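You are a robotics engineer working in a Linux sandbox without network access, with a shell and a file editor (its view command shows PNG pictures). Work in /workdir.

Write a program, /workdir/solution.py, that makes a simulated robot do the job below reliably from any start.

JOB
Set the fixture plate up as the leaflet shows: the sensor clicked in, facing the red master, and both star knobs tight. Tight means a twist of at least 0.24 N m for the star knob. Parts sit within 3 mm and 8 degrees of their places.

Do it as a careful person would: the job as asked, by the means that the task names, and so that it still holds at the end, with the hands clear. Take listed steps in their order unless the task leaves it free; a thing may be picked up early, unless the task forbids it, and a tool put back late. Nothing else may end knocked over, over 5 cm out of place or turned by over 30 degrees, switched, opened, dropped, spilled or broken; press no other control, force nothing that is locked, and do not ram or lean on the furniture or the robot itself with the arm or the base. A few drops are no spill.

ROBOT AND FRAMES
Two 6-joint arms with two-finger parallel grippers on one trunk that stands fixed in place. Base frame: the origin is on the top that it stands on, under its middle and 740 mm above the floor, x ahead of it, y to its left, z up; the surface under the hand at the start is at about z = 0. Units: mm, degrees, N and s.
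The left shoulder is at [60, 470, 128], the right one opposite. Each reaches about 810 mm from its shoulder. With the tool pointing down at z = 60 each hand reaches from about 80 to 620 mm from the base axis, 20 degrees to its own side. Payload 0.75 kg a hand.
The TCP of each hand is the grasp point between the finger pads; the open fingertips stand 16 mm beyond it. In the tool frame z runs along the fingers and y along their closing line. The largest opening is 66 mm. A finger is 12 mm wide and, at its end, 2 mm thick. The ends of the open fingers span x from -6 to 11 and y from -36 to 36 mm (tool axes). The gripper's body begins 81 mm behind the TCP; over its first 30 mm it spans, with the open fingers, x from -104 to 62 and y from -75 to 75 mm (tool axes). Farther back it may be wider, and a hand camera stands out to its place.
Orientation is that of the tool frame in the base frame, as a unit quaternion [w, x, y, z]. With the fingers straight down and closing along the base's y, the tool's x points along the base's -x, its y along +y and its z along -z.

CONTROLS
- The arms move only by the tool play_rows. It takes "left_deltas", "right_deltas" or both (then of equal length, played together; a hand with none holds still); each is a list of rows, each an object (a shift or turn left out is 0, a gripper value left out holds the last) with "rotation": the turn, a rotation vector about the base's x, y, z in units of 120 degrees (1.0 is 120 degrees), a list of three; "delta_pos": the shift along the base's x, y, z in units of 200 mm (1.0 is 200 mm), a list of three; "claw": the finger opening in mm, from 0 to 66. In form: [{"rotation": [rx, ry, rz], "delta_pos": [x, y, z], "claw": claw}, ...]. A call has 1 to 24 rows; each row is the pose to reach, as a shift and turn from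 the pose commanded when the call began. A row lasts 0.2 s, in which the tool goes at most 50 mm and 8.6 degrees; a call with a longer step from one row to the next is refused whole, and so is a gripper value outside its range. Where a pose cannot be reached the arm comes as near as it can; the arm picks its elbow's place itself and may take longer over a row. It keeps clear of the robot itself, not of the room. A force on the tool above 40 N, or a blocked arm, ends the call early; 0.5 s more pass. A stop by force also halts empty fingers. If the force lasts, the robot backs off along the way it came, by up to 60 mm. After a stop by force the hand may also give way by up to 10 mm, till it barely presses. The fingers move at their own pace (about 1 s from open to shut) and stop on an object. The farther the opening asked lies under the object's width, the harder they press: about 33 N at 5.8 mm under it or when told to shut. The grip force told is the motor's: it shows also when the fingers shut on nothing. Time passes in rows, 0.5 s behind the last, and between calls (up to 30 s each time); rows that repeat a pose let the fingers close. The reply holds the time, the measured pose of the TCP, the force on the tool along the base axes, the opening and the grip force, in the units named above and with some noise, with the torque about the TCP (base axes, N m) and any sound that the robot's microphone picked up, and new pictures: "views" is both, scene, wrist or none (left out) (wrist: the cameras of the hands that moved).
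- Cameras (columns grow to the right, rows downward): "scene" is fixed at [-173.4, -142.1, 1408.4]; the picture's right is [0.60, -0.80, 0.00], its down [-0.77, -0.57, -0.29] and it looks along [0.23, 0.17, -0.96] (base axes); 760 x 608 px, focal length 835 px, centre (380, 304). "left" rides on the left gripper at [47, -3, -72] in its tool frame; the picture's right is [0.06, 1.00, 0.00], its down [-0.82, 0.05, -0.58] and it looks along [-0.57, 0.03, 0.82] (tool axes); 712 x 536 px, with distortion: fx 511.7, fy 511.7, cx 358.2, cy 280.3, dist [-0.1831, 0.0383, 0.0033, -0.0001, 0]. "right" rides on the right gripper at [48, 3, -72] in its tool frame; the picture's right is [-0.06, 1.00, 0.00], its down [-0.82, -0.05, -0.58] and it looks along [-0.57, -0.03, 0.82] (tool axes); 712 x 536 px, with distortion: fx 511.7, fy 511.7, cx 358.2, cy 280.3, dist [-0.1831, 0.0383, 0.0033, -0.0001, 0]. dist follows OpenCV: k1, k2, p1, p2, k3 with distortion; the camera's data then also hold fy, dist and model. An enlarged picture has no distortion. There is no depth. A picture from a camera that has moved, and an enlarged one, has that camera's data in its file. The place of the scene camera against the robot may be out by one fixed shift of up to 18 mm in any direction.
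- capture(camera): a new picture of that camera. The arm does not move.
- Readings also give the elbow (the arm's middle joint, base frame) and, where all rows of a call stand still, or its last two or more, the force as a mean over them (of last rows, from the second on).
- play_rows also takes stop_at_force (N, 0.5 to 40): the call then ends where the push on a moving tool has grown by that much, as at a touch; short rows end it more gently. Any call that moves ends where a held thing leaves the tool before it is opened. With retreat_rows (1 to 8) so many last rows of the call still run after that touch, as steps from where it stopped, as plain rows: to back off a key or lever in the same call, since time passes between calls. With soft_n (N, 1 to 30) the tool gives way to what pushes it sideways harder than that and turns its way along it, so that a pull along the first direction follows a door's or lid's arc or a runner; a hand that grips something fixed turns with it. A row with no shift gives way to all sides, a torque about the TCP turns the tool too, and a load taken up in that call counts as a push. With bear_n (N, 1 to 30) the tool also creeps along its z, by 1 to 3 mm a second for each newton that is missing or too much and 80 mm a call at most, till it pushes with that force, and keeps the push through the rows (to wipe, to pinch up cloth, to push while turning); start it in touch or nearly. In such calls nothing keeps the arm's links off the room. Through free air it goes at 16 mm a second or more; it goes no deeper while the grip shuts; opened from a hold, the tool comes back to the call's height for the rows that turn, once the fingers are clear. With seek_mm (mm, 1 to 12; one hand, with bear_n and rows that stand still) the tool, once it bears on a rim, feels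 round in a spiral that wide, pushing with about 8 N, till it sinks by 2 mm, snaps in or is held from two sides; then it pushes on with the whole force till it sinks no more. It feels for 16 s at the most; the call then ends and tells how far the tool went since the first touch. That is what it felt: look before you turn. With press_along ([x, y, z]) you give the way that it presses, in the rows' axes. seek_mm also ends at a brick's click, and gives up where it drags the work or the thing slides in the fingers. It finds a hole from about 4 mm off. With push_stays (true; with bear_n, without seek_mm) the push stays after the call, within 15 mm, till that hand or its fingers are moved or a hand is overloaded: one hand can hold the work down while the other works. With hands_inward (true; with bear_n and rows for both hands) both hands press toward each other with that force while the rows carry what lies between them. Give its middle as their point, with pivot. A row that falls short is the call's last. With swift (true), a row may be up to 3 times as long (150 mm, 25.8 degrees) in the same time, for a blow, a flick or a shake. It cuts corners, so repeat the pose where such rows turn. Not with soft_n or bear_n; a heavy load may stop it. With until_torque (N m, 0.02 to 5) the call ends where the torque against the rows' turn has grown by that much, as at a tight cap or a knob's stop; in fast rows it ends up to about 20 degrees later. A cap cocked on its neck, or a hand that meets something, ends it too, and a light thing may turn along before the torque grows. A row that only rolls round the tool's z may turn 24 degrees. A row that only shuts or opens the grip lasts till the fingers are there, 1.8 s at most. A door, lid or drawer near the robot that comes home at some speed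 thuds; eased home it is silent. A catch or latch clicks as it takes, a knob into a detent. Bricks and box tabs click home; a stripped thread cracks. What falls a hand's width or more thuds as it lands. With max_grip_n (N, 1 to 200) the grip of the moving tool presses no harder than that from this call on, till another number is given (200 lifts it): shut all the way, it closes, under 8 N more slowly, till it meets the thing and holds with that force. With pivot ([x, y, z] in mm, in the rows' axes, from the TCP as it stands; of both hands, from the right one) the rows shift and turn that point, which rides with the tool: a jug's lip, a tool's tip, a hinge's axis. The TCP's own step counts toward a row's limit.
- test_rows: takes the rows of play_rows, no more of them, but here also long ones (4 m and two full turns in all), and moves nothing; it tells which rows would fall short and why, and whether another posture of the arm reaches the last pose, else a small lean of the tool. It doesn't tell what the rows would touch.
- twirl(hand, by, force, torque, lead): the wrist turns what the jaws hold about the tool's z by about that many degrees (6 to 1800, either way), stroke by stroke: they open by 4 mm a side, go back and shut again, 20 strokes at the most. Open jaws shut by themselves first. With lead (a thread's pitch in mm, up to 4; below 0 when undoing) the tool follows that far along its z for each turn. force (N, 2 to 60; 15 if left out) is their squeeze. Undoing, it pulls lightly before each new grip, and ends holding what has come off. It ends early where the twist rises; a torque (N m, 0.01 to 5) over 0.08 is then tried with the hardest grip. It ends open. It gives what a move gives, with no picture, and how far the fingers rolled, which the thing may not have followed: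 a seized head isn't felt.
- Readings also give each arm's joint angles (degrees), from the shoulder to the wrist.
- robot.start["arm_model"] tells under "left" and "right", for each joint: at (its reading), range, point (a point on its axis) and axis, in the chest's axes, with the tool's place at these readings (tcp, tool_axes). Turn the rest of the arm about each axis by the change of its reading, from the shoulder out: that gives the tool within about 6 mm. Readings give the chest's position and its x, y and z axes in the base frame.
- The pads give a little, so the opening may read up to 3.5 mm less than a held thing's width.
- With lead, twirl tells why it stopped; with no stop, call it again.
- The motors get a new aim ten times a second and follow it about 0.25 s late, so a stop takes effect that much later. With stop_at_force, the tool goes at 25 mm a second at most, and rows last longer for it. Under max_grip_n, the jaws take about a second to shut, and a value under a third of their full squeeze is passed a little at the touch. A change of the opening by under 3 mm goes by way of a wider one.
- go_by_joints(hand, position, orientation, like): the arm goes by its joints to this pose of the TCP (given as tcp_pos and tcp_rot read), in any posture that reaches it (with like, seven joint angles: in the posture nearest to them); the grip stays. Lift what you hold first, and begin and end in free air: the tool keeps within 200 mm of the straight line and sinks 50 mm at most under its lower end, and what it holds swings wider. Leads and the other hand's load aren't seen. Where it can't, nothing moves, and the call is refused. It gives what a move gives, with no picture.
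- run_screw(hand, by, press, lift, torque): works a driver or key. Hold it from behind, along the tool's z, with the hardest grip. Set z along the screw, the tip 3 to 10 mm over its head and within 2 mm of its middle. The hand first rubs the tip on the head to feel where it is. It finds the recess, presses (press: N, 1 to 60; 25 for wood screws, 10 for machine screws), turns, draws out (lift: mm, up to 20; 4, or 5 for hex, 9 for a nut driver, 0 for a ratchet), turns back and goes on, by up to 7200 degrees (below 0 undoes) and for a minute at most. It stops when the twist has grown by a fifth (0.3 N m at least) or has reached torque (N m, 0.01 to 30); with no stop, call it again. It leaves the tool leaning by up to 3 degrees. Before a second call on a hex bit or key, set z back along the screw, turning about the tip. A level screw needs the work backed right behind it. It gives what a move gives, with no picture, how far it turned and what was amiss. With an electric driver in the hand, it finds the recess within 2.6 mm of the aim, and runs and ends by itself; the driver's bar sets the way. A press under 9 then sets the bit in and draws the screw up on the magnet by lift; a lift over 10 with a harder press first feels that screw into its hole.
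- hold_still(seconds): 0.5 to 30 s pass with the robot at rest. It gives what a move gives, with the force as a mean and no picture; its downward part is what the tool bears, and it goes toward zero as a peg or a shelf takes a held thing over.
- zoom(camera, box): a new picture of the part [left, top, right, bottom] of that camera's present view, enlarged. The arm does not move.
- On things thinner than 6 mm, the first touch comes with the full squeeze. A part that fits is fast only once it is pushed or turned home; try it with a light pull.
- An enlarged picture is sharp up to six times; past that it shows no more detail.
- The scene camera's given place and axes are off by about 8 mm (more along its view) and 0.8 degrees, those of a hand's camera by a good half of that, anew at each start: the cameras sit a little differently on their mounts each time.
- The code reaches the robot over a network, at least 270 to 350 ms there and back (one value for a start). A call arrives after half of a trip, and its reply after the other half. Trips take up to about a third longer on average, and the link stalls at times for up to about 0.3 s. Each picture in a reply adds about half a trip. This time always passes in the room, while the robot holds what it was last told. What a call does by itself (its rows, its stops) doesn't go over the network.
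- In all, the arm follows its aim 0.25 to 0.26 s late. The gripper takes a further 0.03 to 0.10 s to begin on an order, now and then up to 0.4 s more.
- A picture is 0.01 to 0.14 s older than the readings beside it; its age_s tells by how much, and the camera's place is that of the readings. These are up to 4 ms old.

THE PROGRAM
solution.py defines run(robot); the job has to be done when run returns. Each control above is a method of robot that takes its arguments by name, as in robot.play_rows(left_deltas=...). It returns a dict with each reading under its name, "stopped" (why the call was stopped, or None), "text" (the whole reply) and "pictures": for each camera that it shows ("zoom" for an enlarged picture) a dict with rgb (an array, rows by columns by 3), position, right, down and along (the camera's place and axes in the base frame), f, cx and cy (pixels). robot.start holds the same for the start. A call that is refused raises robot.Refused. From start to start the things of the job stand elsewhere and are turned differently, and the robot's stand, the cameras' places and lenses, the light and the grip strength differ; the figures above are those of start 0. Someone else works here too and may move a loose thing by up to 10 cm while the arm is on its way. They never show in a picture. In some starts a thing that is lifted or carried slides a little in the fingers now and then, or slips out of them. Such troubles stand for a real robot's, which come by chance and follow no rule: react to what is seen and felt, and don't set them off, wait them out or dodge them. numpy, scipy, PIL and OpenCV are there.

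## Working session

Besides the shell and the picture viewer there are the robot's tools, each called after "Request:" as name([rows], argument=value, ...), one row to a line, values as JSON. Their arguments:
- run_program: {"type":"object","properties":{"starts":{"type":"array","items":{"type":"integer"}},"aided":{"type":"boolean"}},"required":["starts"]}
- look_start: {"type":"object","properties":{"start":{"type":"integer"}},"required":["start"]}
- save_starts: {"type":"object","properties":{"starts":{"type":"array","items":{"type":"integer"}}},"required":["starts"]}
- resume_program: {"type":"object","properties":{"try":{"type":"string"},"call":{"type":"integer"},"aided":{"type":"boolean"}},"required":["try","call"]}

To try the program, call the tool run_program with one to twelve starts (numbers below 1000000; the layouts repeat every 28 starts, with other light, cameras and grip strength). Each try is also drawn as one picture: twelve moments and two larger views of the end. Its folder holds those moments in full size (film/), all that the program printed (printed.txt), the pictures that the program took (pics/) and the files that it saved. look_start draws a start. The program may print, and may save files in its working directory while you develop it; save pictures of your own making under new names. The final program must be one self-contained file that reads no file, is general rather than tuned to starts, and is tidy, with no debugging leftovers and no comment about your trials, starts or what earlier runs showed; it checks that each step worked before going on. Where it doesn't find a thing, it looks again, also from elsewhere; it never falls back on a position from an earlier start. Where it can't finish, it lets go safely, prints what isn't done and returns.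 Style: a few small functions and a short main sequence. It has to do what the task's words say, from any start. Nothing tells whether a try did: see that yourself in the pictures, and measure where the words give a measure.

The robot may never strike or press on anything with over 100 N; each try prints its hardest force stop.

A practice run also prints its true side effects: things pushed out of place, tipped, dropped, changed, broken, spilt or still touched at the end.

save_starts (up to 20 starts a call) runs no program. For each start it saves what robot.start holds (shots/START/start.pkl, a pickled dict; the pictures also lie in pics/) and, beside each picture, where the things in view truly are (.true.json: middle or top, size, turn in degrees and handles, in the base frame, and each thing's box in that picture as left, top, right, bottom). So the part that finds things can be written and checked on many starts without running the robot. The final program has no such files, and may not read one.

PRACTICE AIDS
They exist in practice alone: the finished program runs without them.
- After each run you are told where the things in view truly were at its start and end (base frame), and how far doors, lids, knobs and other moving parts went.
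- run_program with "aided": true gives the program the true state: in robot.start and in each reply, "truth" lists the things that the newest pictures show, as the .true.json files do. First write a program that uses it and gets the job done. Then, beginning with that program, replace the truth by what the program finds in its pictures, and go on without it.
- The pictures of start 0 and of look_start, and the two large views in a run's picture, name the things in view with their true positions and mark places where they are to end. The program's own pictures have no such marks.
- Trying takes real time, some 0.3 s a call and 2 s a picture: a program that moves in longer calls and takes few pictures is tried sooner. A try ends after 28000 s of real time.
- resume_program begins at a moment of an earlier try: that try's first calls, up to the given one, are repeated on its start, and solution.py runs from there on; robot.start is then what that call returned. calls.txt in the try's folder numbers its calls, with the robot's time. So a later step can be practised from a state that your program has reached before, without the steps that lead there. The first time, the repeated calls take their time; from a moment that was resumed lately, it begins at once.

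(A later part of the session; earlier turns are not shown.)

```bash
cd /workdir && sed -n 1,520p solution.py
```

```text
"""Sets up the housing fixture plate as its leaflet shows.

Lengths are in mm and angles in degrees. A pose is a 4 x 4 matrix in the base frame.
"""
import functools
import itertools
from dataclasses import dataclass

import cv2
import numpy as np
from scipy.linalg import block_diag
from scipy.optimize import least_squares
from scipy.spatial import ConvexHull
from scipy.spatial.transform import Rotation

X, Y, Z = np.eye(3)
UP = Z
HANDS = ("left", "right")


class Trouble(Exception):
    """A step did not work; the message says what was seen or felt."""


class Impossible(Exception):
    """The job cannot go on; the message says why."""


# ---------------------------------------------------------------- poses

def shift(x=0.0, y=0.0, z=0.0):
    x, y, z = np.broadcast_arrays(x, y, z)
    out = np.tile(np.eye(4), x.shape + (1, 1))
    out[..., :3, 3] = np.stack([x, y, z], -1)
    return out


def turn(axis, degrees):
    i, j = {"x": (1, 2), "y": (2, 0), "z": (0, 1)}[axis]
    angle = np.radians(degrees)
    out = np.tile(np.eye(4), np.shape(angle) + (1, 1))
    out[..., i, i] = out[..., j, j] = np.cos(angle)
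    out[..., j, i], out[..., i, j] = np.sin(angle), -np.sin(angle)
    return out


def pose(position, rotation_vector=(0, 0, 0)):
    out = shift(*position)
    out[:3, :3] = Rotation.from_rotvec(rotation_vector, degrees=True).as_matrix()
    return out


def turn_onto(direction, goal):
    return pose((0, 0, 0), Rotation.align_vectors([goal], [direction])[0].as_rotvec(degrees=True))


def inverse(frame):
    return np.linalg.inv(frame)


def apply(frame, points):
    return points @ np.swapaxes(frame[..., :3, :3], -1, -2) + (
        frame[..., None, :3, 3] if frame.ndim > 2 else frame[:3, 3])


def norm(vectors):
    return np.linalg.norm(vectors, axis=-1)


def unit(vectors):
    return vectors / (norm(vectors)[..., None] + 1e-12)


def difference(goal, frame):
    """The shift and the turn, in base axes, that take frame to goal."""
    spin = Rotation.from_matrix(goal[:3, :3] @ frame[:3, :3].T).as_rotvec(degrees=True)
    return goal[:3, 3] - frame[:3, 3], spin


def moved(frame, by=(0, 0, 0), spin=(0, 0, 0)):
    """The frame shifted and turned about its own origin, in base axes."""
    out = pose(frame[:3, 3] + by, spin)
    out[:3, :3] = out[:3, :3] @ frame[:3, :3]
    return out


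def raised(frame, height):
    return shift(z=height) @ frame


def heading(frame):
    return np.degrees(np.arctan2(frame[..., 1, 0], frame[..., 0, 0]))


def lean(frame):
    """The angle between the frame's z and the vertical."""
    return np.degrees(np.arccos(np.clip(frame[..., 2, 2], -1, 1)))


TOOL_DOWN = turn("y", 180)


# ---------------------------------------------------------------- kinematics

UPPER_ARM, FOREARM, WRIST_TO_TCP = np.array([59.55, 300.0]), 300.0, 199.8
JOINT_LOW = np.array([-170, -95, 32, -160, 15, -168])
JOINT_HIGH = np.array([170, 65, 165, 160, 120, 168])
JOINT_SIGNS = {"left": np.array([-1, 1, 1, -1, 1, -1]), "right": np.ones(6)}  # of the robot's own readings
EASY_ELBOW = 52  # with a straighter elbow, the arm's lag can take its aim out of reach
LEAST_REACH = 80  # of the wrist from the shoulder's upright axis; nearer, the arm may fold over backward
# Spread of an arm's errors: joint zeros, camera shift, camera turn, foot shift, links, skew of axes, foot tilt.
ERROR_SPREAD = np.r_[1.5, 1, 1, 3, 3, 3, [4] * 3, [0.45] * 3, [2] * 3, [0.7] * 2, [0.1] * 4, [0.3] * 2]
NO_ERRORS = np.zeros(len(ERROR_SPREAD))


def chain(shoulder, joints, errors=NO_ERRORS):
    """The frames of the elbow, the wrist and the tool at these joint angles."""
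    q = np.moveaxis(joints + errors[:6], -1, 0)
    foot, links, skew, tilt = np.split(errors[12:], [3, 5, 9])
    elbow = (shift(*(shoulder + foot)) @ turn("x", tilt[0]) @ turn("y", tilt[1]) @ turn("z", q[0])
             @ turn("x", skew[0]) @ turn("y", q[1]) @ shift(UPPER_ARM[0], 0, UPPER_ARM[1] + links[0]))
    wrist = elbow @ turn("x", skew[1]) @ turn("y", q[2]) @ shift(z=FOREARM + links[1])
    tool = (wrist @ turn("z", q[3]) @ turn("x", skew[2]) @ turn("y", q[4]) @ turn("x", skew[3])
            @ turn("z", q[5]) @ shift(z=WRIST_TO_TCP))
    return elbow, wrist, tool


def solve_joints(shoulder, tool):
    """The joint angles, elbow up, of an arm without errors. Too far a pose gives a straight arm."""
    wrist = tool[..., :3, 3] - WRIST_TO_TCP * tool[..., :3, 2] - shoulder
    out, upper = norm(wrist[..., :2]), norm(UPPER_ARM)
    crank = np.arctan2(*UPPER_ARM)
    bend = np.arccos(np.clip((norm(wrist) ** 2 - upper ** 2 - FOREARM ** 2) / (2 * upper * FOREARM), -1, 1))
    rise = np.arctan2(out, wrist[..., 2]) - np.arctan2(FOREARM * np.sin(bend), upper + FOREARM * np.cos(bend))
    q1, q2, q3 = np.degrees([np.arctan2(wrist[..., 1], wrist[..., 0]), rise - crank, bend + crank])
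    rest = turn("y", -q2 - q3) @ turn("z", -q1) @ tool
    q4, q5, q6 = np.degrees([np.arctan2(rest[..., 1, 2], rest[..., 0, 2]),
                             np.arccos(np.clip(rest[..., 2, 2], -1, 1)),
                             np.arctan2(rest[..., 2, 1], -rest[..., 2, 0])])
    return np.stack([q1, q2, q3, q4, q5, q6], -1)


def joint_room(joints):
    """How many degrees the nearest joint is from its limit."""
    return np.minimum(joints - JOINT_LOW, JOINT_HIGH - joints).min(-1)


def read_pose(reply, hand):
    w, x, y, z = reply[hand + "_tcp_rot"]
    return pose(reply[hand + "_tcp_pos"], Rotation.from_quat([x, y, z, w]).as_rotvec(degrees=True))


def camera_pose(picture):
    axes = Rotation.from_matrix(np.array([picture["right"], picture["down"], picture["along"]]).T)
    return pose(picture["position"], axes.as_rotvec(degrees=True))


# ---------------------------------------------------------------- shapes

def ring(radius, z=0.0, x=0.0, y=0.0, sides=24):
    angle = np.arange(sides) * 2 * np.pi / sides
    return np.c_[x + radius * np.cos(angle), y + radius * np.sin(angle), np.full(sides, z)]


def oblong(x0, x1, y0, y1, z=0.0, cut=0.0):
    """A rectangle at height z with its corners cut off."""
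    corners = [(x0, y0 + cut), (x0 + cut, y0), (x1 - cut, y0), (x1, y0 + cut),
               (x1, y1 - cut), (x1 - cut, y1), (x0 + cut, y1), (x0, y1 - cut)]
    return np.c_[corners[::1 if cut else 2], np.full(8 if cut else 4, z)]


def prism(outline, z0, z1):
    return np.vstack([np.c_[np.array(outline)[:, :2], np.full(len(outline), z)] for z in (z0, z1)])


def box(x0, x1, y0, y1, z0, z1, cut=0.0):
    return prism(oblong(x0, x1, y0, y1, cut=cut), z0, z1)


def turned(*profile, x=0.0, y=0.0, sides=24):
    """The corners of a round body, from pairs of radius and height."""
    return np.vstack([ring(radius, z, x, y, sides) for radius, z in profile])


def edge_samples(start, end, normal_a, normal_b, step):
    """Rows of point, direction and the normals of the two faces that meet there."""
    count = max(1, round(norm(end - start) / step))
    points = start + (np.arange(count)[:, None] + 0.5) / count * (end - start)
    return np.hstack([points, np.tile(np.r_[unit(end - start), normal_a, normal_b], (count, 1))])


class Solid:
    """A convex body, given by its corners."""

    def __init__(self, corners):
        self.hull = ConvexHull(corners)
        self.corners = corners[self.hull.vertices]
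        self.planes = np.unique(self.hull.equations.round(5) + 0.0, axis=0)
        self.middle = (corners.min(0) + corners.max(0)) / 2
        self.radius = norm(corners - self.middle).max()
        self.frame = np.vstack([self.corners, self.edges(max(3.0, self.radius / 12))[:, :3]])

    def edges(self, step):
        hull, normals = self.hull, self.hull.equations[:, :3]
        return np.vstack([
            edge_samples(*hull.points[np.delete(hull.simplices[a], k)], normals[a], normals[b], step)
            for a, others in enumerate(hull.neighbors) for k, b in enumerate(others)
            if a < b and normals[a] @ normals[b] < 0.9999])

    def distance(self, points):
        """A lower bound of each point's distance from the body; below zero inside it."""
        return (points @ self.planes[:, :3].T + self.planes[:, 3]).max(-1)

    def hides(self, points, eye):
        """Which points have this body between them and the eye."""
        height = points @ self.planes[:, :3].T + self.planes[:, 3] + 0.05
        rate = self.planes[:, :3] @ eye + self.planes[:, 3] + 0.05 - height
        at = -height / np.where(np.abs(rate) < 1e-9, 1e-9, rate)
        return np.where(rate < 0, at, 0).max(-1) < np.where(rate >= 0, at, 1).min(-1)


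class Shape:
    """Convex solids that touch one another, and outlines (holes, labels) drawn on their faces."""

    def __init__(self, solids, marks=(), step=1.5):
        self.solids, self.marks = solids, marks
        self.corners = np.vstack([solid.corners for solid in solids])
        self.middle = (self.corners.min(0) + self.corners.max(0)) / 2
        self.radius = norm(self.corners - self.middle).max()
        rows = []
        for solid in solids:
            samples = solid.edges(step)
            for other in solids:
                if other is not solid:
                    samples = samples[other.distance(samples[:, :3]) > 0.02]
            rows.append(samples)
        for outline in marks:
            normal = unit(np.cross(outline[1] - outline[0], outline[2] - outline[1]))
            rows += [edge_samples(a, b, normal, -normal, step) for a, b in zip(outline, np.roll(outline, -1, 0))]
        self.samples = np.vstack(rows)
        self.is_mark = (self.samples[:, 6:9] * self.samples[:, 9:]).sum(1) < -0.999

    def seen_edges(self, eye):
        """The samples on outlines and sharp creases that show from eye, given in the shape's frame."""
        points, normal_a, normal_b = self.samples[:, :3], self.samples[:, 6:9], self.samples[:, 9:]
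        sight = unit(eye - points)
        a, b = (sight * normal_a).sum(1), (sight * normal_b).sum(1)
        crease = (np.minimum(a, b) > 0) & ((normal_a * normal_b).sum(1) < 0.8)
        samples = self.samples[np.where(self.is_mark, a > 0.15, (a * b < 0) | crease)]
        return samples[~self.hides(samples[:, :3], eye)]

    def hides(self, points, eye):
        hidden, rays = np.zeros(len(points), bool), unit(points - eye)
        for solid in self.solids:
            near = norm(np.cross(rays, solid.middle - eye)) < solid.radius
            if near.any():
                hidden[near] |= solid.hides(points[near], eye)
        return hidden


def gap(shape, poses, other, at, cap=25.0):
    """The room, up to cap, between a shape at each of these poses and another shape."""
    if len(poses) > 300:  # in halves, to spare memory
        return np.concatenate([gap(shape, half, other, at, cap) for half in np.array_split(poses, 2)])
    there = inverse(at) @ poses
    room = np.full(len(poses), cap)
    if norm(apply(there, shape.middle[None]) - other.middle).min() > shape.radius + other.radius + cap:
        return room
    back = inverse(there)
    for mine, theirs in itertools.product(shape.solids, other.solids):
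        near = np.maximum(theirs.distance(apply(there, mine.middle[None]))[:, 0] - mine.radius,
                          mine.distance(apply(back, theirs.middle[None]))[:, 0] - theirs.radius) < room
        if near.any():
            room[near] = np.min([room[near], theirs.distance(apply(there[near], mine.frame)).min(1),
                                 mine.distance(apply(back[near], theirs.frame)).min(1)], 0)
    return room


# ---------------------------------------------------------------- the robot and the plate

PAD_MIDDLE = 2.5  # along the tool's x


@functools.lru_cache(maxsize=None)
def fingers(opening):
    one = np.vstack([oblong(-2, 8.5, 0, 1.5, 16), oblong(-21, 27, 4.5, 25, -38), oblong(-27, 27, 4.5, 25, -48),
                     oblong(-21, 21, 5, 25, -75)]) + [0, opening / 2, 0]
    return Shape([Solid(one), Solid(one * [1, -1, 1])], step=10)


GRIPPER_BODY = Shape([Solid(box(-33, 33, -77, 77, -103, -70)), Solid(box(33, 63, -14, 14, -98, -70)),
                      Solid(box(-106, -33, -26, 26, -142, -84)), Solid(box(-33, 33, -42, 42, -235, -103))], step=50)
ARM_FOOT = Shape([Solid(box(-102, 102, -102, 102, 0, 5, 59)), Solid(turned((66, 5), (66, 170), sides=12)),
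                  Solid(box(-215, -66, -65, 65, 0, 80))], step=50)
TRUNK = Shape([Solid(turned((52, 0), (52, 66), sides=12)), Solid(turned((30, 66), (30, 800), sides=12))], step=50)
# Where things may stand, as long as the table has not been looked over.
UNSEEN = Shape([Solid(box(-100, 900, -900, 900, 0, 95)),
                Solid(np.vstack([oblong(400, 900, -500, 500), oblong(600, 900, -500, 500, 290)]))], step=500)

PLATE_TOP, DOWEL_HEIGHT, STUD_HEIGHT = 32.0, 11.0, 52.0
BUSHINGS = np.array([(x, y, 0.0) for x in (-24, 0, 24) for y in (42, -42)] + [(0, 102, 0), (0, -102, 0)])
DOWELS = [(a * x, b * y) for x, y in ((26.5, 62), (47, 41.5)) for a in (1, -1) for b in (1, -1)] + [(62, 19), (62, -19)]
PLATE = Shape(
    [Solid(box(-64, 78, -120, 120, -17, 0, 4)), Solid(box(-70, 82, -138, 138, -PLATE_TOP, -17, 8))]
    + [Solid(turned((4, 0), (4, STUD_HEIGHT - 1.2), (2.8, STUD_HEIGHT), y=y, sides=12)) for y in (72, -72)]
    + [Solid(turned((3, 0), (3, DOWEL_HEIGHT - 1.4), (1.6, DOWEL_HEIGHT), x=x, y=y, sides=8)) for x, y in DOWELS],
    [ring(6.1, 0, x, y) for x, y, _ in BUSHINGS], step=5)
PLATE_FACE = Shape(PLATE.solids[:1], step=50)
PLATE_FITTINGS = Shape(PLATE.solids[2:] + [Solid(prism(hole, -1, 0)) for hole in PLATE.marks], step=50)


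# ---------------------------------------------------------------- the parts

@dataclass(eq=False)
class Kind:
    """A kind of part. Its frame is the one that it has on the plate, with the origin on its seat."""
    name: str
    shape: Shape
    colours: str  # its main colour, then others that show on it
    undersides: list  # directions that can point down when it rests on the table
    grips: list = ()  # where the fingers can take it: middle, closing direction, width, cost
    entry: float = 12  # how far over its seat it begins to go in
    turns: int = 1  # how many turns about its z leave it looking the same
    flip: np.ndarray = None  # a turn end for end that leaves it looking the same
    twin: np.ndarray = None  # a turn that leaves it looking nearly the same
    plain: list = ()  # points of its main colour, where its twin has another

    def symmetries(self):
        turns = turn("z", np.arange(self.turns) * 360 / self.turns)
        return turns if self.flip is None else np.vstack([turns, self.flip @ turns])

    def rests(self):
        """Its poses on the table with its middle over the origin, upright first."""
        normals, out = ConvexHull(self.shape.corners).equations[:, :3], []
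        for side in self.undersides:
            face = normals[(normals @ side).argmax()]
            frame = turn_onto(side if self.turns == ROUND else face, -UP)
            middle = apply(frame, self.shape.middle)
            out.append(shift(-middle[0], -middle[1], -apply(frame, self.shape.corners)[:, 2].min()) @ frame)
        return np.array(out)

    def rest_like(self, where):
        """The exact pose on the table that comes close to this one, or None."""
        if self.turns == ROUND and 10 < lean(where) < 170:
            where = where @ turn("z", np.degrees(np.arctan2(-where[2, 1], -where[2, 0])))
        for same, rest in itertools.product(where @ self.symmetries, self.rests):
            middle, height = apply(same, self.shape.middle), apply(rest, self.shape.middle)[2]
            if same[2, :3] @ rest[2, :3] > np.cos(np.radians(6)) and abs(middle[2] - height) < 3.5:
                return shift(*middle[:2]) @ turn("z", heading(same @ inverse(rest))) @ rest
        return None

    def settled(self, where):
        rest = self.rest_like(where)
        return where if rest is None else rest


ROUND = 24


def stem(end, base, chamfer):
    """A peg of 8 mm from height base to its chamfered end."""
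    return turned((4, base), (4, end + chamfer * np.sign(base - end)), (2.75, end))


def locator(name, colour, web):
    solids = [box(-12, 1, -12, 22, 0, 21), box(1, 22, -12, 1, 0, 21),
              np.vstack([oblong(-12, 1, -12, 9.5, 21), oblong(-12, -1.5, -12, 9.5, 24)]),
              np.vstack([oblong(-1.5, 9.5, -12, 1, 21), oblong(-1.5, 9.5, -12, -1.5, 24)])]
    grips = [((5, -5.5, 11), X, 34, 0), ((-5.5, 5, 11), Y, 34, 0), ((-4, -4, 12), Z, 24, 1)]
    if web:
        solids.append(np.vstack([prism([(1, 1), (side, 1), (1, side)], 0, top) for side, top in ((13, 17), (11, 20))]))
    along_leg = 20 if web else 13
    grips += [((-5.5, along_leg, 12), X, 13, along_leg / 3), ((along_leg, -5.5, 12), Y, 13, along_leg / 3)]
    holes = [ring(3.2, z, x, y)[::way] for x, y in ((15, -5.5), (-5.5, 15)) for z, way in ((21, 1), (0, -1))]
    return Kind(name, Shape([Solid(corners) for corners in solids], holes), colour, [-Z, Z, -X, -Y, X + Y], grips,
                entry=11, twin=pose((0, 0, 24), 180 * unit(X + Y)))


PIN = Kind("rest pin", Shape([Solid(turned((8, 0), (8, 11), (7.3, 12))), Solid(stem(-12, 0, 1.3))]),
           "brass", [-Z, Z, X], [((0, 0, 6), Y, 16, 0), ((0, 0, 9), Y, 16, 1), ((0, 0, -6), Y, 8, 1)], turns=ROUND)
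POST = Kind("heel post",
            Shape([Solid(turned((8.3, 0), (9, 1.2), (9, 30.8), (8.3, 32))), Solid(stem(-11, 0, 2)),
                   Solid(stem(43, 32, 2))]),
            "light dark", [-Z, X], [((0, 0, 18), Y, 18, 0), ((0, 0, 26), Y, 18, 1)],
            turns=ROUND, flip=shift(z=32) @ turn("y", 180))
ORANGE = locator("orange corner locator", "orange", web=True)
BLUE = locator("blue corner locator", "blue", web=False)
HOLDER = Kind("sensor holder",
              Shape([Solid(box(-12, 12, -25, 25, 0, 16, 2)), Solid(box(8.5, 11.5, -14, 14, 16, 27.3))],
                    [ring(3.3, z, 0, y)[::way] for y in (19, -19) for z, way in ((16, 1), (0, -1))]
                    + [oblong(-6.9, 6.9, -12.4, 12.4, 16)]),
              "dark light", [-Z, X, -X, Y, -Y, Z - X / 2], [((0, 0, 9), X, 24, 0), ((0, 0, 9), Y, 50, 0.5)],
              entry=11, twin=turn("z", 180))
SENSOR = Kind("sensor",
              Shape([Solid(box(-6.5, 6.5, -12, 12, 0, 33.2, 1)), Solid(turned((4, 33.2), (4, 40.6), (3.4, 41.2))),
                     Solid(box(-2, 2, -10, -6, 33.2, 34.4))],
                    [np.array([(-6.5, 8, 13), (-6.5, -8, 13), (-6.5, -8, 25), (-6.5, 8, 25)])]),
              "green light dark red orange", [-Z, X, -X, Y, -Y],
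              [((0, 0, 26), Y, 24, 0), ((0, 0, 18), Y, 24, 0), ((0, 0, 28), X, 13, 1), ((3, 0, 27), Y, 24, 1),
               ((-3, 0, 27), Y, 24, 1)],
              twin=turn("z", 180), plain=[(0, 8, 33.6), (6.7, 3, 19), (6.7, -3, 19)])
MASTER = Kind("master",
              Shape([Solid(prism([(-40, 40), (-40, -51), (-36, -55), (36, -55), (40, -51), (40, 51), (36, 55),
                                  (-25, 55)], 0, 19.6)),
                     Solid(turned((8, 19.6), (8, 32))), Solid(turned((14, 32), (14, 50), (12, 52)))],
                    [oblong(-34, -22.5, -23, 23, 19.6)], step=3),
              "red orange dark light", [-Z],
              [((0, 0, 42), turn("z", angle)[:3, 0], 28, 0) for angle in range(0, 180, 15)], twin=turn("z", 180))
STRAP = Kind("clamp strap",
             Shape([Solid(prism([(-40, -9), (-38, -11), (16, -11), (36, -6), (36, 6), (16, 11), (-38, 11), (-40, 9)],
                                0, 11.9))],
                   [ring(4.6, z, x)[::way] for x in (0, -30) for z, way in ((11.9, 1), (0, -1))]),
             "dark light", [-Z, Y],
             [((-4, 0, 6), Y, 22, 0), ((-18, 0, 6), Y, 22, 3), ((8, 0, 6), Y, 22, 3), ((-12, 0, 6), Z, 12, 1)],
             entry=20)
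LOBE = prism([*ring(4.2, x=11.8, sides=12)[[-2, -1, 0, 1, 2], :2], (10.75, 6.2), (6, 3), (6, -3), (10.75, -6.2)],
             12.3, 24)
KNOB = Kind("star knob",
            Shape([Solid(turned((9.4, 0), (9.4, 12.3))), Solid(turned((12.8, 12.3), (12.8, 24)))]
                  + [Solid(apply(turn("z", angle), LOBE)) for angle in range(0, 360, 60)],
                  [ring(7, 25.3), ring(4.3)[::-1]]),
            "dark red light", [-Z, Z, Y], [((0, 0, 19), Y, 28, 0), ((0, 0, 6), Y, 19, 2), ((0, 0, 18), X, 32, 12)],
            entry=8, turns=6)
RACK = Kind("pin rack", Shape([Solid(box(-100, 100, -22, 22, 0, 17, 2))], step=4), "light dark", [-Z], turns=2)
KINDS_BY_CLARITY = [RACK, MASTER, ORANGE, BLUE, SENSOR, PIN, STRAP, HOLDER, KNOB, POST]
LEAFLET = Shape([Solid(np.vstack([oblong(-6, 193, -212, 212), oblong(147, 193, -212, 212, 265)]))], step=10)

# The leaflet's steps: what goes where on the plate.
STEPS = [
    [(PIN, shift(x, y)) for x, y in ((24, 42), (-24, 42), (0, -42))],
    [(ORANGE, shift(-41.5, 56.5) @ turn("z", 270))]
    + [(BLUE, shift(41.5 * x, 56.5 * y) @ turn("z", yaw)) for x, y, yaw in ((-1, -1, 0), (1, -1, 90), (1, 1, 180))],
    [(HOLDER, shift(62))],
    [(SENSOR, shift(62, 0, 5))],
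    [(POST, shift(0, y)) for y in (102, -102)],
    [(MASTER, shift(z=12))],
    [(STRAP, shift(0, 72 * side, 32) @ turn("z", -90 * side)) for side in (1, -1)],
    [(KNOB, shift(0, y, 44)) for y in (72, -72)],
]


# ---------------------------------------------------------------- pictures

def pick(image, pixels):
    x, y = np.moveaxis(np.clip(pixels, 0, np.array(image.shape[1::-1]) - 1).round().astype(int), -1, 0)
    return image[y, x]


class View:
    """A picture without distortion, and the pose that its camera had."""

    maps = {}

    def __init__(self, picture, where):
        self.pose, self.f = where, picture["f"]
        self.centre = np.array([picture["cx"], picture["cy"]]) - 0.5
        self.rgb = np.ascontiguousarray(picture["rgb"], np.uint8)
        self.blind = np.zeros(self.rgb.shape[:2], np.uint8)
        if "dist" in picture:
            self.straighten(picture["dist"])
        self.blind[:3] = self.blind[-3:] = self.blind[:, :3] = self.blind[:, -3:] = 1
        self.border = self.blind

    def straighten(self, distortion, margin=(44, 32)):
        key = (self.f, *self.centre, *distortion)
        if key not in self.maps:
            old, new = (np.array([[self.f, 0, x], [0, self.f, y], [0, 0, 1]])
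                        for x, y in (self.centre, self.centre + margin))
            size = tuple(np.array(self.blind.shape[::-1]) + 2 * np.array(margin))
            self.maps[key] = cv2.initUndistortRectifyMap(old, np.array(distortion), None, new, size, cv2.CV_32FC1)
        self.rgb = cv2.remap(self.rgb, *self.maps[key], cv2.INTER_CUBIC, borderMode=cv2.BORDER_REPLICATE)
        self.blind = cv2.remap(self.blind, *self.maps[key], cv2.INTER_NEAREST, borderValue=1)
        self.centre = self.centre + margin

    def colours(self):
        return colour_map(self)

    def project(self, points):
        local = (points - self.pose[:3, 3]) @ self.pose[:3, :3]
        return self.centre + self.f * local[..., :2] / np.maximum(local[..., 2:], 1.0)

    def rays(self, pixels):
        flat = (np.asarray(pixels, float) - self.centre) / self.f
        return np.concatenate([flat, np.ones_like(flat[..., :1])], -1) @ self.pose[:3, :3].T

    def at_height(self, pixels, z):
        rays = self.rays(pixels)
        return self.pose[:3, 3] + rays * ((z - self.pose[2, 3]) / np.minimum(rays[..., 2], -0.02))[..., None]

    def shows(self, pixels):
        return pick(self.blind, pixels) == 0

    def outline(self, shape, where):
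        """The shape's silhouette as a mask."""
        mask = np.zeros_like(self.blind)
        for solid in shape.solids:
            points = apply(where, solid.frame)
            points = points[(points - self.pose[:3, 3]) @ self.pose[:3, 2] > 10]
            if len(points) > 2:
                pixels = self.project(points).clip(-20000, 20000).round().astype(np.int32)
                cv2.fillConvexPoly(mask, cv2.convexHull(pixels), 1)
        return mask

    def nearest_edges(self, pixels, normals, reach):
        """How far along its normal each pixel has a clear edge, and whether it has one."""
        steps = np.arange(-np.ceil(reach) - 2, np.ceil(reach) + 3)
        along = normals[:, None, ::-1] * [1, -1]
        lines = pixels[:, None] + normals[:, None] * steps[:, None]
        profile = np.mean([cv2.remap(self.rgb, (lines + side * along).astype(np.float32), None, cv2.INTER_LINEAR,
                                     borderMode=cv2.BORDER_REPLICATE) for side in (-1.2, 0, 1.2)], 0)
        slope = norm(profile[:, 2:] - profile[:, :-2])
        before, here, after = slope[:, :-2], slope[:, 1:-1], slope[:, 2:]
        strength = here / (norm(profile[:, 2:-2]) * 0.03 + 5)
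        offsets = steps[2:-2] + 0.5 * (after - before) / np.maximum(2 * here - before - after, 1e-6)
        peak = (here >= before) & (here > after) & (strength > 1) & (np.abs(offsets) < reach)
        merit = np.where(peak, np.sqrt(strength) * np.exp(-1.5 * np.minimum(np.abs(offsets / reach), 2) ** 2), 0)
        best = np.arange(len(pixels)), merit.argmax(1)
```

```bash
cd /workdir && sed -n 521,1000p solution.py
```

```text
        return np.where(peak[best], offsets[best], 0), peak[best]


def match_edges(shape, where, view, reach, blockers, slip):
    """For the shape's edge samples in view: the way to the picture's edge in pixels, whether there is one, and
    how that way shrinks with a shift (mm) and a turn (degrees) of the shape and with a slip of the picture."""
    eye = view.pose[:3, 3]
    samples = shape.seen_edges(apply(inverse(where), eye))
    points, directions = apply(where, samples[:, :3]), samples[:, 3:6] @ where[:3, :3].T
    pixels = view.project(points)
    along = view.project(points + 0.1 * directions) - pixels
    depth = (points - eye) @ view.pose[:3, 2]
    keep = view.shows(pixels) & (norm(along) * depth > 0.03 * view.f)
    for other, at in blockers:
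        keep &= ~other.hides(apply(inverse(at), points), apply(inverse(at), eye))
    if not keep.any():
        return np.zeros(0), np.zeros(0, bool), np.zeros((0, 6)), np.zeros((0, 2))
    points, pixels, normals = points[keep], pixels[keep], unit(along[keep, ::-1] * [1, -1])
    offsets, found = view.nearest_edges(pixels + slip, normals, reach)
    rate = np.c_[view.f * normals, -(normals * (pixels - view.centre)).sum(1)] @ view.pose[:3, :3].T
    rate /= depth[keep, None]
    return offsets, found, np.c_[rate, np.radians(np.cross(points - apply(where, shape.middle), rate))], normals


@dataclass
class Fit:
    pose: np.ndarray
    score: float
    samples: int


def fit_edges(shape, start, views, spread, reaches=(8, 5, 3, 2, 1.5, 1.5), axes=np.eye(3), blockers=(), slack=0.0):
    """The pose at which the shape's edges lie best on those of the pictures.

    spread tells how far it may lie from start: three shifts and three turns along the given axes.
    slack tells by how many pixels each picture may be out.
    The score is the share of the shape's edges that the pictures bear out."""
    both = np.kron(np.eye(2), axes)
    slack = np.repeat(np.broadcast_to(slack, len(views)), 2) + 1e-3
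    prior = block_diag(both @ np.diag(1 / np.square(spread, dtype=float)) @ both.T, np.diag(slack ** -2))
    centred, change = start @ shift(*shape.middle), np.zeros(len(prior))
    for reach in reaches:
        where = moved(centred, change[:3], change[3:6]) @ shift(*-shape.middle)
        offsets, found, rates, normals = zip(*(match_edges(shape, where, view, reach, blockers, slip)
                                               for view, slip in zip(views, change[6:].reshape(-1, 2))))
        offsets, found = np.concatenate(offsets), np.concatenate(found)
        rates, step = np.c_[np.vstack(rates), block_diag(*normals)], np.zeros(len(prior))
        for _ in range(4):
            weights = found / (1 + ((offsets - rates @ step) / (0.25 * reach)) ** 2) / (0.7 * reach) ** 2
            step = np.linalg.solve(rates.T @ (rates * weights[:, None]) + prior,
                                   rates.T @ (weights * offsets) - prior @ change)
        change = change + step
    score = (found * np.exp(-0.5 * (offsets - rates @ step) ** 2 / 0.7 ** 2)).sum() / (len(found) + 10)
    return Fit(moved(centred, change[:3], change[3:6]) @ shift(*-shape.middle), score, len(found))


# ---------------------------------------------------------------- arms

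OPEN = 66


@dataclass(eq=False)
class Part:
    kind: Kind
    pose: np.ndarray = None  # None while it is carried, or while its place is not known
    seat: np.ndarray = None  # its place on the plate, once it is in it
    fast: bool = False  # whether it has clicked in, or is screwed tight
    lost_at: np.ndarray = None  # where it was last known to be, if it has gone missing

    @property
    def middle(self):
        return apply(self.pose, self.kind.shape.middle)

    def lose(self):
        self.lost_at, self.pose, self.seat = self.pose, None, None


@dataclass
class Load:
    """A part in a hand: its pose in the tool's frame, and the fingers' opening when they took it."""
    part: Part
    in_hand: np.ndarray
    width: float


class Arm:
    """One arm. It reads its poses with errors; the poses that go in and out of here are true ones."""

    def __init__(self, robot, hand):
        start = robot.start
        self.robot, self.hand = robot, hand
        self.shoulder = np.add(start["chest position"], start["arm_model"][hand]["point"][1])
        self.mount = inverse(read_pose(start, hand)) @ camera_pose(start["pictures"][hand])
        self.parked = shift(self.shoulder[0] + 290, 1.06 * self.shoulder[1], 230) @ TOOL_DOWN
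        self.errors = NO_ERRORS
        self.load = self.wood = self.open_view = None
        self.note(start)

    def note(self, reply):
        self.read, self.width = read_pose(reply, self.hand), reply[self.hand + "_width"]
        self.joints = solve_joints(self.shoulder, self.read)
        told = np.delete(reply[self.hand + "_joint angles"], 2) * JOINT_SIGNS[self.hand]
        self.is_twisted = np.abs(told - self.joints).max() > 60

    def call(self, control, **arguments):
        """Runs one of the robot's controls, and checks that the hand still has what it carries."""
        before, load = self.tool, self.load
        try:
            reply = getattr(self.robot, control)(**arguments)
        except self.robot.Refused as refusal:
            raise Trouble(f"{control} was refused: {refusal}") from None
        self.note(reply)
        if load and load.part.kind is SENSOR and "snap" in reply["text"]:
            load.part.fast = True
        if load and self.width < load.width - 4.5:
            load.part.lost_at, self.load = before @ load.in_hand, None
            raise Trouble(f"the {load.part.kind.name} has left the {self.hand} hand")
        return reply

    @property
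    def tool(self):
        return chain(self.shoulder, self.joints, self.errors)[2]

    def camera(self, joints, errors):
        return chain(self.shoulder, joints, errors)[2] @ moved(self.mount, errors[6:9], errors[9:12])

    def joints_for(self, tool):
        aim = tool
        for _ in range(5):
            joints = solve_joints(self.shoulder, aim)
            aim = aim @ inverse(chain(self.shoulder, joints, self.errors)[2]) @ tool
        return joints

    def rough_joints(self, tool):
        return solve_joints(self.shoulder + self.errors[12:15], tool) - self.errors[:6]

    def reach(self, tools):
        """The level way from the shoulder to the wrist at each of these poses."""
        return tools[:, :2, 3] - WRIST_TO_TCP * tools[:, :2, 2] - self.shoulder[:2]

    def readings_at(self, tools):
        return chain(self.shoulder, self.joints_for(np.array(tools)))[2]

    def rows(self, readings, claw):
        """One row for each reading. They count from where the hand is, so its lag is made up for."""
        rows = [{"delta_pos": (by / 200).tolist(), "rotation": (spin / 120).tolist()}
                for by, spin in (difference(aim, self.read) for aim in readings)]
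        if claw is not None:
            rows[0]["claw"] = float(claw)
        return {self.hand + "_deltas": rows}

    def may_go_to(self, tool, opening):
        """Whether the robot, which keeps clear of its own body, lets the hand have this pose."""
        return "no clear posture" not in self.robot.test_rows(**self.rows(self.readings_at([tool]), opening))["text"]

    def play_readings(self, readings, claw=None, **options):
        reply = self.call("play_rows", **self.rows(readings, claw), **options)
        if reply["stopped"] and not options.keys() & {"bear_n", "until_torque"}:
            raise Trouble(f"the {self.hand} arm was stopped: {reply['stopped']}")
        return reply

    def play(self, tools, claw=None, **options):
        return self.play_readings(self.readings_at(tools), claw, **options)

    def stay(self, rows, claw=None, **options):
        return self.play_readings([self.read] * rows, claw, **options)

    def roll(self, by, axis, step=20.0, **options):
        """Turns the wrist about an axis, as read. The same axis there and back keeps the tool from wandering."""
        angles = np.linspace(0, by, int(abs(by) / step) + 2)[1:]
        return self.play_readings([moved(self.read, spin=angle * axis) for angle in angles], **options)

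    def line(self, goal, step=40.0):
        by, spin = difference(goal, self.tool)
        count = int(max(norm(by) / step, norm(spin) / 7)) + 1
        return [moved(self.tool, by * share, spin * share) for share in np.arange(1, count + 1) / count]

    def joint_path(self, stops):
        legs = [np.linspace(a, b, int((np.abs(b - a) / [1.5, 1.5, 2, 4, 3, 4]).max()) + 2)[1:]
                for a, b in zip(stops, stops[1:])]
        return chain(self.shoulder, np.vstack([stops[0], *legs]), self.errors)[2]

    def follow(self, path, claw=None):
        """Goes along a path of closely spaced poses. Tells whether it got to the end."""
        path = self.readings_at(path)
        while len(path):
            rows, last = [], self.read
            while len(path) and len(rows) < 24:
                steps = [difference(there, last) for there in path[:12]]
                lengths = [max(norm(by) / 47, norm(spin) / 8.2) for by, spin in steps]
                count = [length > 1 for length in lengths + [2]].index(True)
                last = path[count - 1] if count else moved(last, *np.array(steps[0]) / lengths[0])
                rows.append(last)
                path = path[count:]
            self.play_readings(rows, claw)
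            if np.greater(norm(np.array(difference(last, self.read))), (45, 15)).any():
                return False
        return True

    def ease(self):
        """Gets an arm that is twisted or stretched out back into a posture from which rows can move it."""
        if self.is_twisted:
            joints = self.joints_for(raised(self.parked, 80))
        elif self.joints[2] < JOINT_LOW[2] - 4:
            joints = self.joints + np.array([0, -0.6, 1, 0, 0, 0]) * (EASY_ELBOW - self.joints[2])
        else:
            return
        joints = np.clip(joints, JOINT_LOW + 10, JOINT_HIGH - 10)
        reading = chain(self.shoulder, joints)[2]
        self.call("go_by_joints", hand=self.hand, position=reading[:3, 3].tolist(),
                  orientation=np.roll(Rotation.from_matrix(reading[:3, :3]).as_quat(), 1).tolist(),
                  like=np.insert(joints * JOINT_SIGNS[self.hand], 2, 0).tolist())

    def look(self):
        """A picture from the hand's camera with the arm at rest."""
        picture = self.stay(1, views="wrist")["pictures"][self.hand]
        joints = solve_joints(self.shoulder, camera_pose(picture) @ inverse(self.mount))
        view = View(picture, self.camera(joints, self.errors))
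        view.arm, view.joints, view.opening = self, joints, self.width
        return place_view(view)


def place_view(view):
    """Gives a view its camera's pose by the arm's errors, and masks the fingers in it."""
    arm = view.arm
    view.pose = arm.camera(view.joints, arm.errors)
    tool = chain(arm.shoulder, view.joints, arm.errors)[2]
    view.blind = view.border | cv2.dilate(view.outline(fingers(round(view.opening)), tool), np.ones((9, 9)))
    return view


# ---------------------------------------------------------------- getting about

class Room:
    """What stands on the table, and the ways that the arms can take between those things."""

    def __init__(self, robot):
        self.arms = [Arm(robot, hand) for hand in HANDS]
        self.robot_parts = [(TRUNK, np.eye(4))] + [(ARM_FOOT, shift(*arm.shoulder[:2])) for arm in self.arms]
        self.fixed = [(UNSEEN, np.eye(4))]
        self.plate = None
        self.parts = [Part(kind) for step in STEPS for kind, _ in step] + [Part(RACK)]
        self.working = None
        self.failures = []  # poses of a tool at which something went wrong
        self.random = np.random.default_rng(0)

    def obstacles(self, without=()):
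        return self.robot_parts + self.fixed + [(part.kind.shape, part.pose) for part in self.parts
                                                if part not in without and part.pose is not None]

    def near(self, where, without=()):
        """What stands round a pose, and may hide a part of what is there."""
        return [(shape, at) for shape, at in self.obstacles(without)
                if norm(apply(at, shape.middle) - where[:3, 3]) < shape.radius + 100]

    def missing(self):
        carried = [arm.load.part for arm in self.arms if arm.load]
        return [part for part in self.parts if part.pose is None and part not in carried]

    def space(self, shape, poses, without=(), cap=25.0):
        """The room, up to cap, that a shape has at each of these poses; the table does not count."""
        return np.min([gap(shape, poses, *other, cap) for other in self.obstacles(without)], 0)

    def hand_space(self, tools, opening, without=(), cap=20.0):
        """The room for the hand at each of these poses. Its body needs more than its fingers."""
        body = np.minimum(self.space(GRIPPER_BODY, tools, without, cap + 5),
                          apply(tools, GRIPPER_BODY.corners)[..., 2].min(1))
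        return np.minimum(body - 5, self.space(fingers(round(opening)), tools, without, cap))

    def is_free(self, arm, path, opening):
        """Whether a path keeps well clear of everything; at its ends it may be as close as they are."""
        room = np.min([self.hand_space(path, opening), path[:, 2, 3] - 20, norm(arm.reach(path)) - LEAST_REACH], 0)
        if arm.load:
            shape, poses = arm.load.part.kind.shape, path @ arm.load.in_hand
            room = np.min([room, self.space(shape, poses), apply(poses, shape.corners)[..., 2].min(1)], 0)
        gone = np.cumsum(np.r_[0, norm(np.diff(path[:, :3, 3], axis=0))])
        needed = np.minimum(room[0] + 0.15 * gone, room[-1] + 0.15 * (gone[-1] - gone)) - 3
        return (room > np.minimum(needed, 16)).all()

    def paths(self, arm, goal):
        """Ways to the goal by the joints: the direct one, then ever higher and wider ones."""
        start, end = arm.joints, arm.joints_for(goal)
        yield arm.joint_path([start, end])
        for attempt in range(200):
            stops = [arm.joints_for(raised(tool, (25, 50, 90, 140)[attempt % 4])) for tool in (arm.tool, goal)]
            shares = self.random.uniform(-0.2, 1.2, 6) if attempt > 8 and attempt % 3 else 0.5  # of each joint's way
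            stops.insert(1, stops[0] + shares * (stops[1] - stops[0]))
            stray = self.random.normal(size=(3, 6)) * [0.4, 0.3, 0.3, 0.1, 0.3, 0.6] * min(attempt // 4 * 8, 80)
            stops = np.clip(stops + stray * [[0.4], [1], [0.4]], JOINT_LOW, JOINT_HIGH)
            straight = np.maximum(min(EASY_ELBOW, start[2], end[2]) - stops[:, 2:3], 0)
            stops += straight * [0, -0.5, 1, 0, 0, 0]
            yield arm.joint_path([start, *stops, end])

    def make_way(self, arm):
        if self.working not in (None, arm):
            self.park(self.working)

    def travel(self, arm, goal, claw=None):
        """Takes the hand through free air to the goal; the other arm makes way first."""
        self.make_way(arm)
        for first in range(3):
            arm.ease()
            paths = itertools.islice(self.paths(arm, goal), 8 * first, None)
            path = next((path for path in paths if self.is_free(arm, path, max(arm.width, claw or 0))), None)
            if path is None:
                break
            self.working = arm
            if arm.follow(path[1:], claw):
                return
        self.failures.append(goal)
        raise Trouble(f"the {arm.hand} arm finds no way to {goal[:3, 3].round()}")

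    def park(self, arm):
        self.working = arm
        self.travel(arm, arm.parked)
        self.working = None

    def viewpoints(self, arm, targets, distances, count=600, steepest=40):
        """Random free poses from which the arm's camera sees one of the targets above its fingers."""
        draw = self.random.uniform
        axes = (turn("z", draw(-180, 180, count)) @ turn("y", 47 - draw(0, steepest, count))
                @ turn("x", draw(-20, 20, count)) @ TOOL_DOWN)
        back = arm.mount[:3, 3] + np.outer(draw(*distances, count), unit(arm.mount[:3, :3] @ [0, -0.22, 1]))
        tools = shift(*self.random.choice(targets, count).T) @ axes @ shift(*-back.T)
        joints = arm.joints_for(tools)
        before_trunk = joints[:, 0] * np.sign(arm.shoulder[1]) > -95
        easy = (joint_room(joints) > 4) & (joints[:, 2] > EASY_ELBOW) & (norm(arm.reach(tools)) > LEAST_REACH + 40)
        tools = tools[easy & before_trunk]
        return tools[self.hand_space(tools, OPEN) > 15] if len(tools) else tools

    def look_from(self, arm, tool):
        """A picture from this pose, or from as near to it as the arm gets."""
        try:
            self.travel(arm, tool, OPEN)
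        except Trouble as trouble:
            print(f"Looking round: {trouble}.")
        arm.open_view = arm.look()
        return arm.open_view


def travel_order(arm, tools):
    """The poses in an order that keeps the joints' way short."""
    joints, here, left = arm.joints_for(np.array(tools)), arm.joints, list(range(len(tools)))
    while left:
        nearest = min(left, key=lambda i: np.abs(joints[i] - here).max())
        left.remove(nearest)
        here = joints[nearest]
        yield tools[nearest]


# ---------------------------------------------------------------- calibration on the plate

LANDMARKS = np.vstack([BUSHINGS, oblong(-64, 78, -120, 120), [(0, 72, STUD_HEIGHT), (0, -72, STUD_HEIGHT)]])


def dark_spots(view):
    """The middles of dark, round spots on a light ground."""
    grey = cv2.cvtColor(view.rgb, cv2.COLOR_RGB2GRAY)
    ground = cv2.morphologyEx(grey, cv2.MORPH_CLOSE, np.ones((55, 55)))
    mask = ((grey < 0.5 * ground) & (ground > 60)).astype(np.uint8)
    spots = []
    for contour in cv2.findContours(mask, cv2.RETR_LIST, cv2.CHAIN_APPROX_NONE)[0]:
        if 20 < len(contour) < 220:
            middle, (short, long), _ = cv2.fitEllipse(contour)
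            size = long * norm(view.at_height(middle, PLATE_TOP) - view.pose[:3, 3]) / view.f
            if (9 < size < 17 and short > 0.5 * long
                    and abs(cv2.contourArea(contour) / (np.pi * short * long / 4) - 1) < 0.08):
                spots.append(middle)
    return np.array(spots).reshape(-1, 2)


def match_bushings(view, spots):
    """The best way to lay the pattern of bushings on the spots, as pairs of plate points and pixels."""
    seen, pattern = view.at_height(spots, PLATE_TOP) @ [1, 1j, 0], BUSHINGS @ [1, 1j, 0]
    best = (4.0, None)
    for (i, j), (k, m) in itertools.product(itertools.permutations(range(len(seen)), 2),
                                            itertools.combinations(range(len(pattern)), 2)):
        scale = (pattern[k] - pattern[m]) / (seen[i] - seen[j] + 1e-9)
        if abs(abs(scale) - 1) < 0.2:
            misses = np.abs((pattern[k] + scale * (seen - seen[i]))[:, None] - pattern)
            hit = misses.min(0) < 7
            merit = (1 - misses.min(0)[hit] / 14).sum()
            if merit > best[0]:
                best = (merit, (BUSHINGS[hit], spots[misses.argmin(0)[hit]], -np.angle(scale, deg=True)))
    return best[1]


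def find_plate(view):
    """The plate's pose as this view has it, or None."""
    match = match_bushings(view, dark_spots(view))
    if not match:
        return None
    points, pixels, angle = match
    start = shift(*view.at_height(pixels, PLATE_TOP).mean(0)) @ turn("z", angle) @ shift(*-points.mean(0))
    change = least_squares(lambda x: np.r_[(view.project(apply(moved(start, x[:3], x[3:]), points)) - pixels).ravel(),
                                           x / 10], np.zeros(6), loss="soft_l1").x
    start = moved(start, change[:3], change[3:])
    fit = max((fit_edges(PLATE, start @ turn("z", half), [view], [3, 3, 5, 2, 2, 1], (4, 3, 2, 1.5, 1.5))
               for half in (0, 180)), key=lambda fit: fit.score)
    return fit.pose if fit.score > 0.4 else None


class Calibration:
    """Finds the arms' errors and the plate's pose from pictures of the plate."""

    def __init__(self, room):
        self.room, self.sightings, self.guess = room, [], None

    def add(self, view):
        plate = find_plate(view)
        if plate is None:
            return False
        points = apply(plate, LANDMARKS)
        local = apply(inverse(view.pose), points)
        self.sightings.append((view.arm, view.joints, local[:, :2] / local[:, 2:], view.shows(view.project(points))))
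        if self.guess is None:
            self.guess = np.r_[plate[:2, 3], heading(plate), NO_ERRORS, NO_ERRORS]
        self.solve()
        return True

    def misses(self, x):
        plate, errors = shift(x[0], x[1], PLATE_TOP) @ turn("z", x[2]), np.split(x[3:], 2)
        out = [error / ERROR_SPREAD for error in errors]
        for arm, error in zip(self.room.arms, errors):
            own = [sighting[1:] for sighting in self.sightings if sighting[0] is arm]
            if own:
                joints, seen, shown = map(np.array, zip(*own))
                local = apply(inverse(arm.camera(joints, error)) @ plate, LANDMARKS)
                out.append(1000 * (local[..., :2] / local[..., 2:] - seen)[shown].ravel())
        return np.concatenate(out)

    def solve(self):
        result = least_squares(self.misses, self.guess, loss="soft_l1", f_scale=1.5, max_nfev=40)
        self.guess = x = result.x
        self.room.plate = shift(x[0], x[1], PLATE_TOP) @ turn("z", x[2])
        for arm, error in zip(self.room.arms, np.split(x[3:], 2)):
            arm.errors = error

    def count(self, arm):
        return sum(sighting[0] is arm for sighting in self.sightings)


def spread_out(arm, tools, count):
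    """So many of the poses, with joint angles as unlike as can be."""
    joints = arm.joints_for(tools) / [15, 20, 30, 20, 20, 80]
    chosen = [norm(joints - joints.mean(0)).argmax()]
    while len(chosen) < count:
        chosen.append(norm(joints[:, None] - joints[chosen]).min(1).argmax())
    return tools[chosen]


def calibrate(room):
    """Looks for the plate, and then at it from all sides with each hand. Gives the pictures taken."""
    calibration, views = Calibration(room), []

    def look(arm, tool):
        views.append(room.look_from(arm, tool))
        calibration.add(views[-1])

    for arm in room.arms:
        room.park(arm)
    for arm in room.arms:
        for across in (0, 130, -130, 60, -60, 260, -260):
            if not calibration.count(arm):
                target = room.plate[:3, 3] if room.plate is not None else [300, across, PLATE_TOP]
                tools = room.viewpoints(arm, [target], (300, 380))
                if len(tools):
                    look(arm, next(travel_order(arm, tools)))
        for _ in range(3):
            if 0 < calibration.count(arm) < 10:
                tools = room.viewpoints(arm, apply(room.plate, BUSHINGS / 4), (200, 320), 2500, 50)
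                for tool in travel_order(arm, spread_out(arm, tools, 12 - calibration.count(arm))):
                    look(arm, tool)
        if calibration.count(arm) < 8:
            raise Trouble(f"the {arm.hand} camera did not see the plate often enough")
    return [place_view(view) for view in views]


# ---------------------------------------------------------------- looking over the table
```

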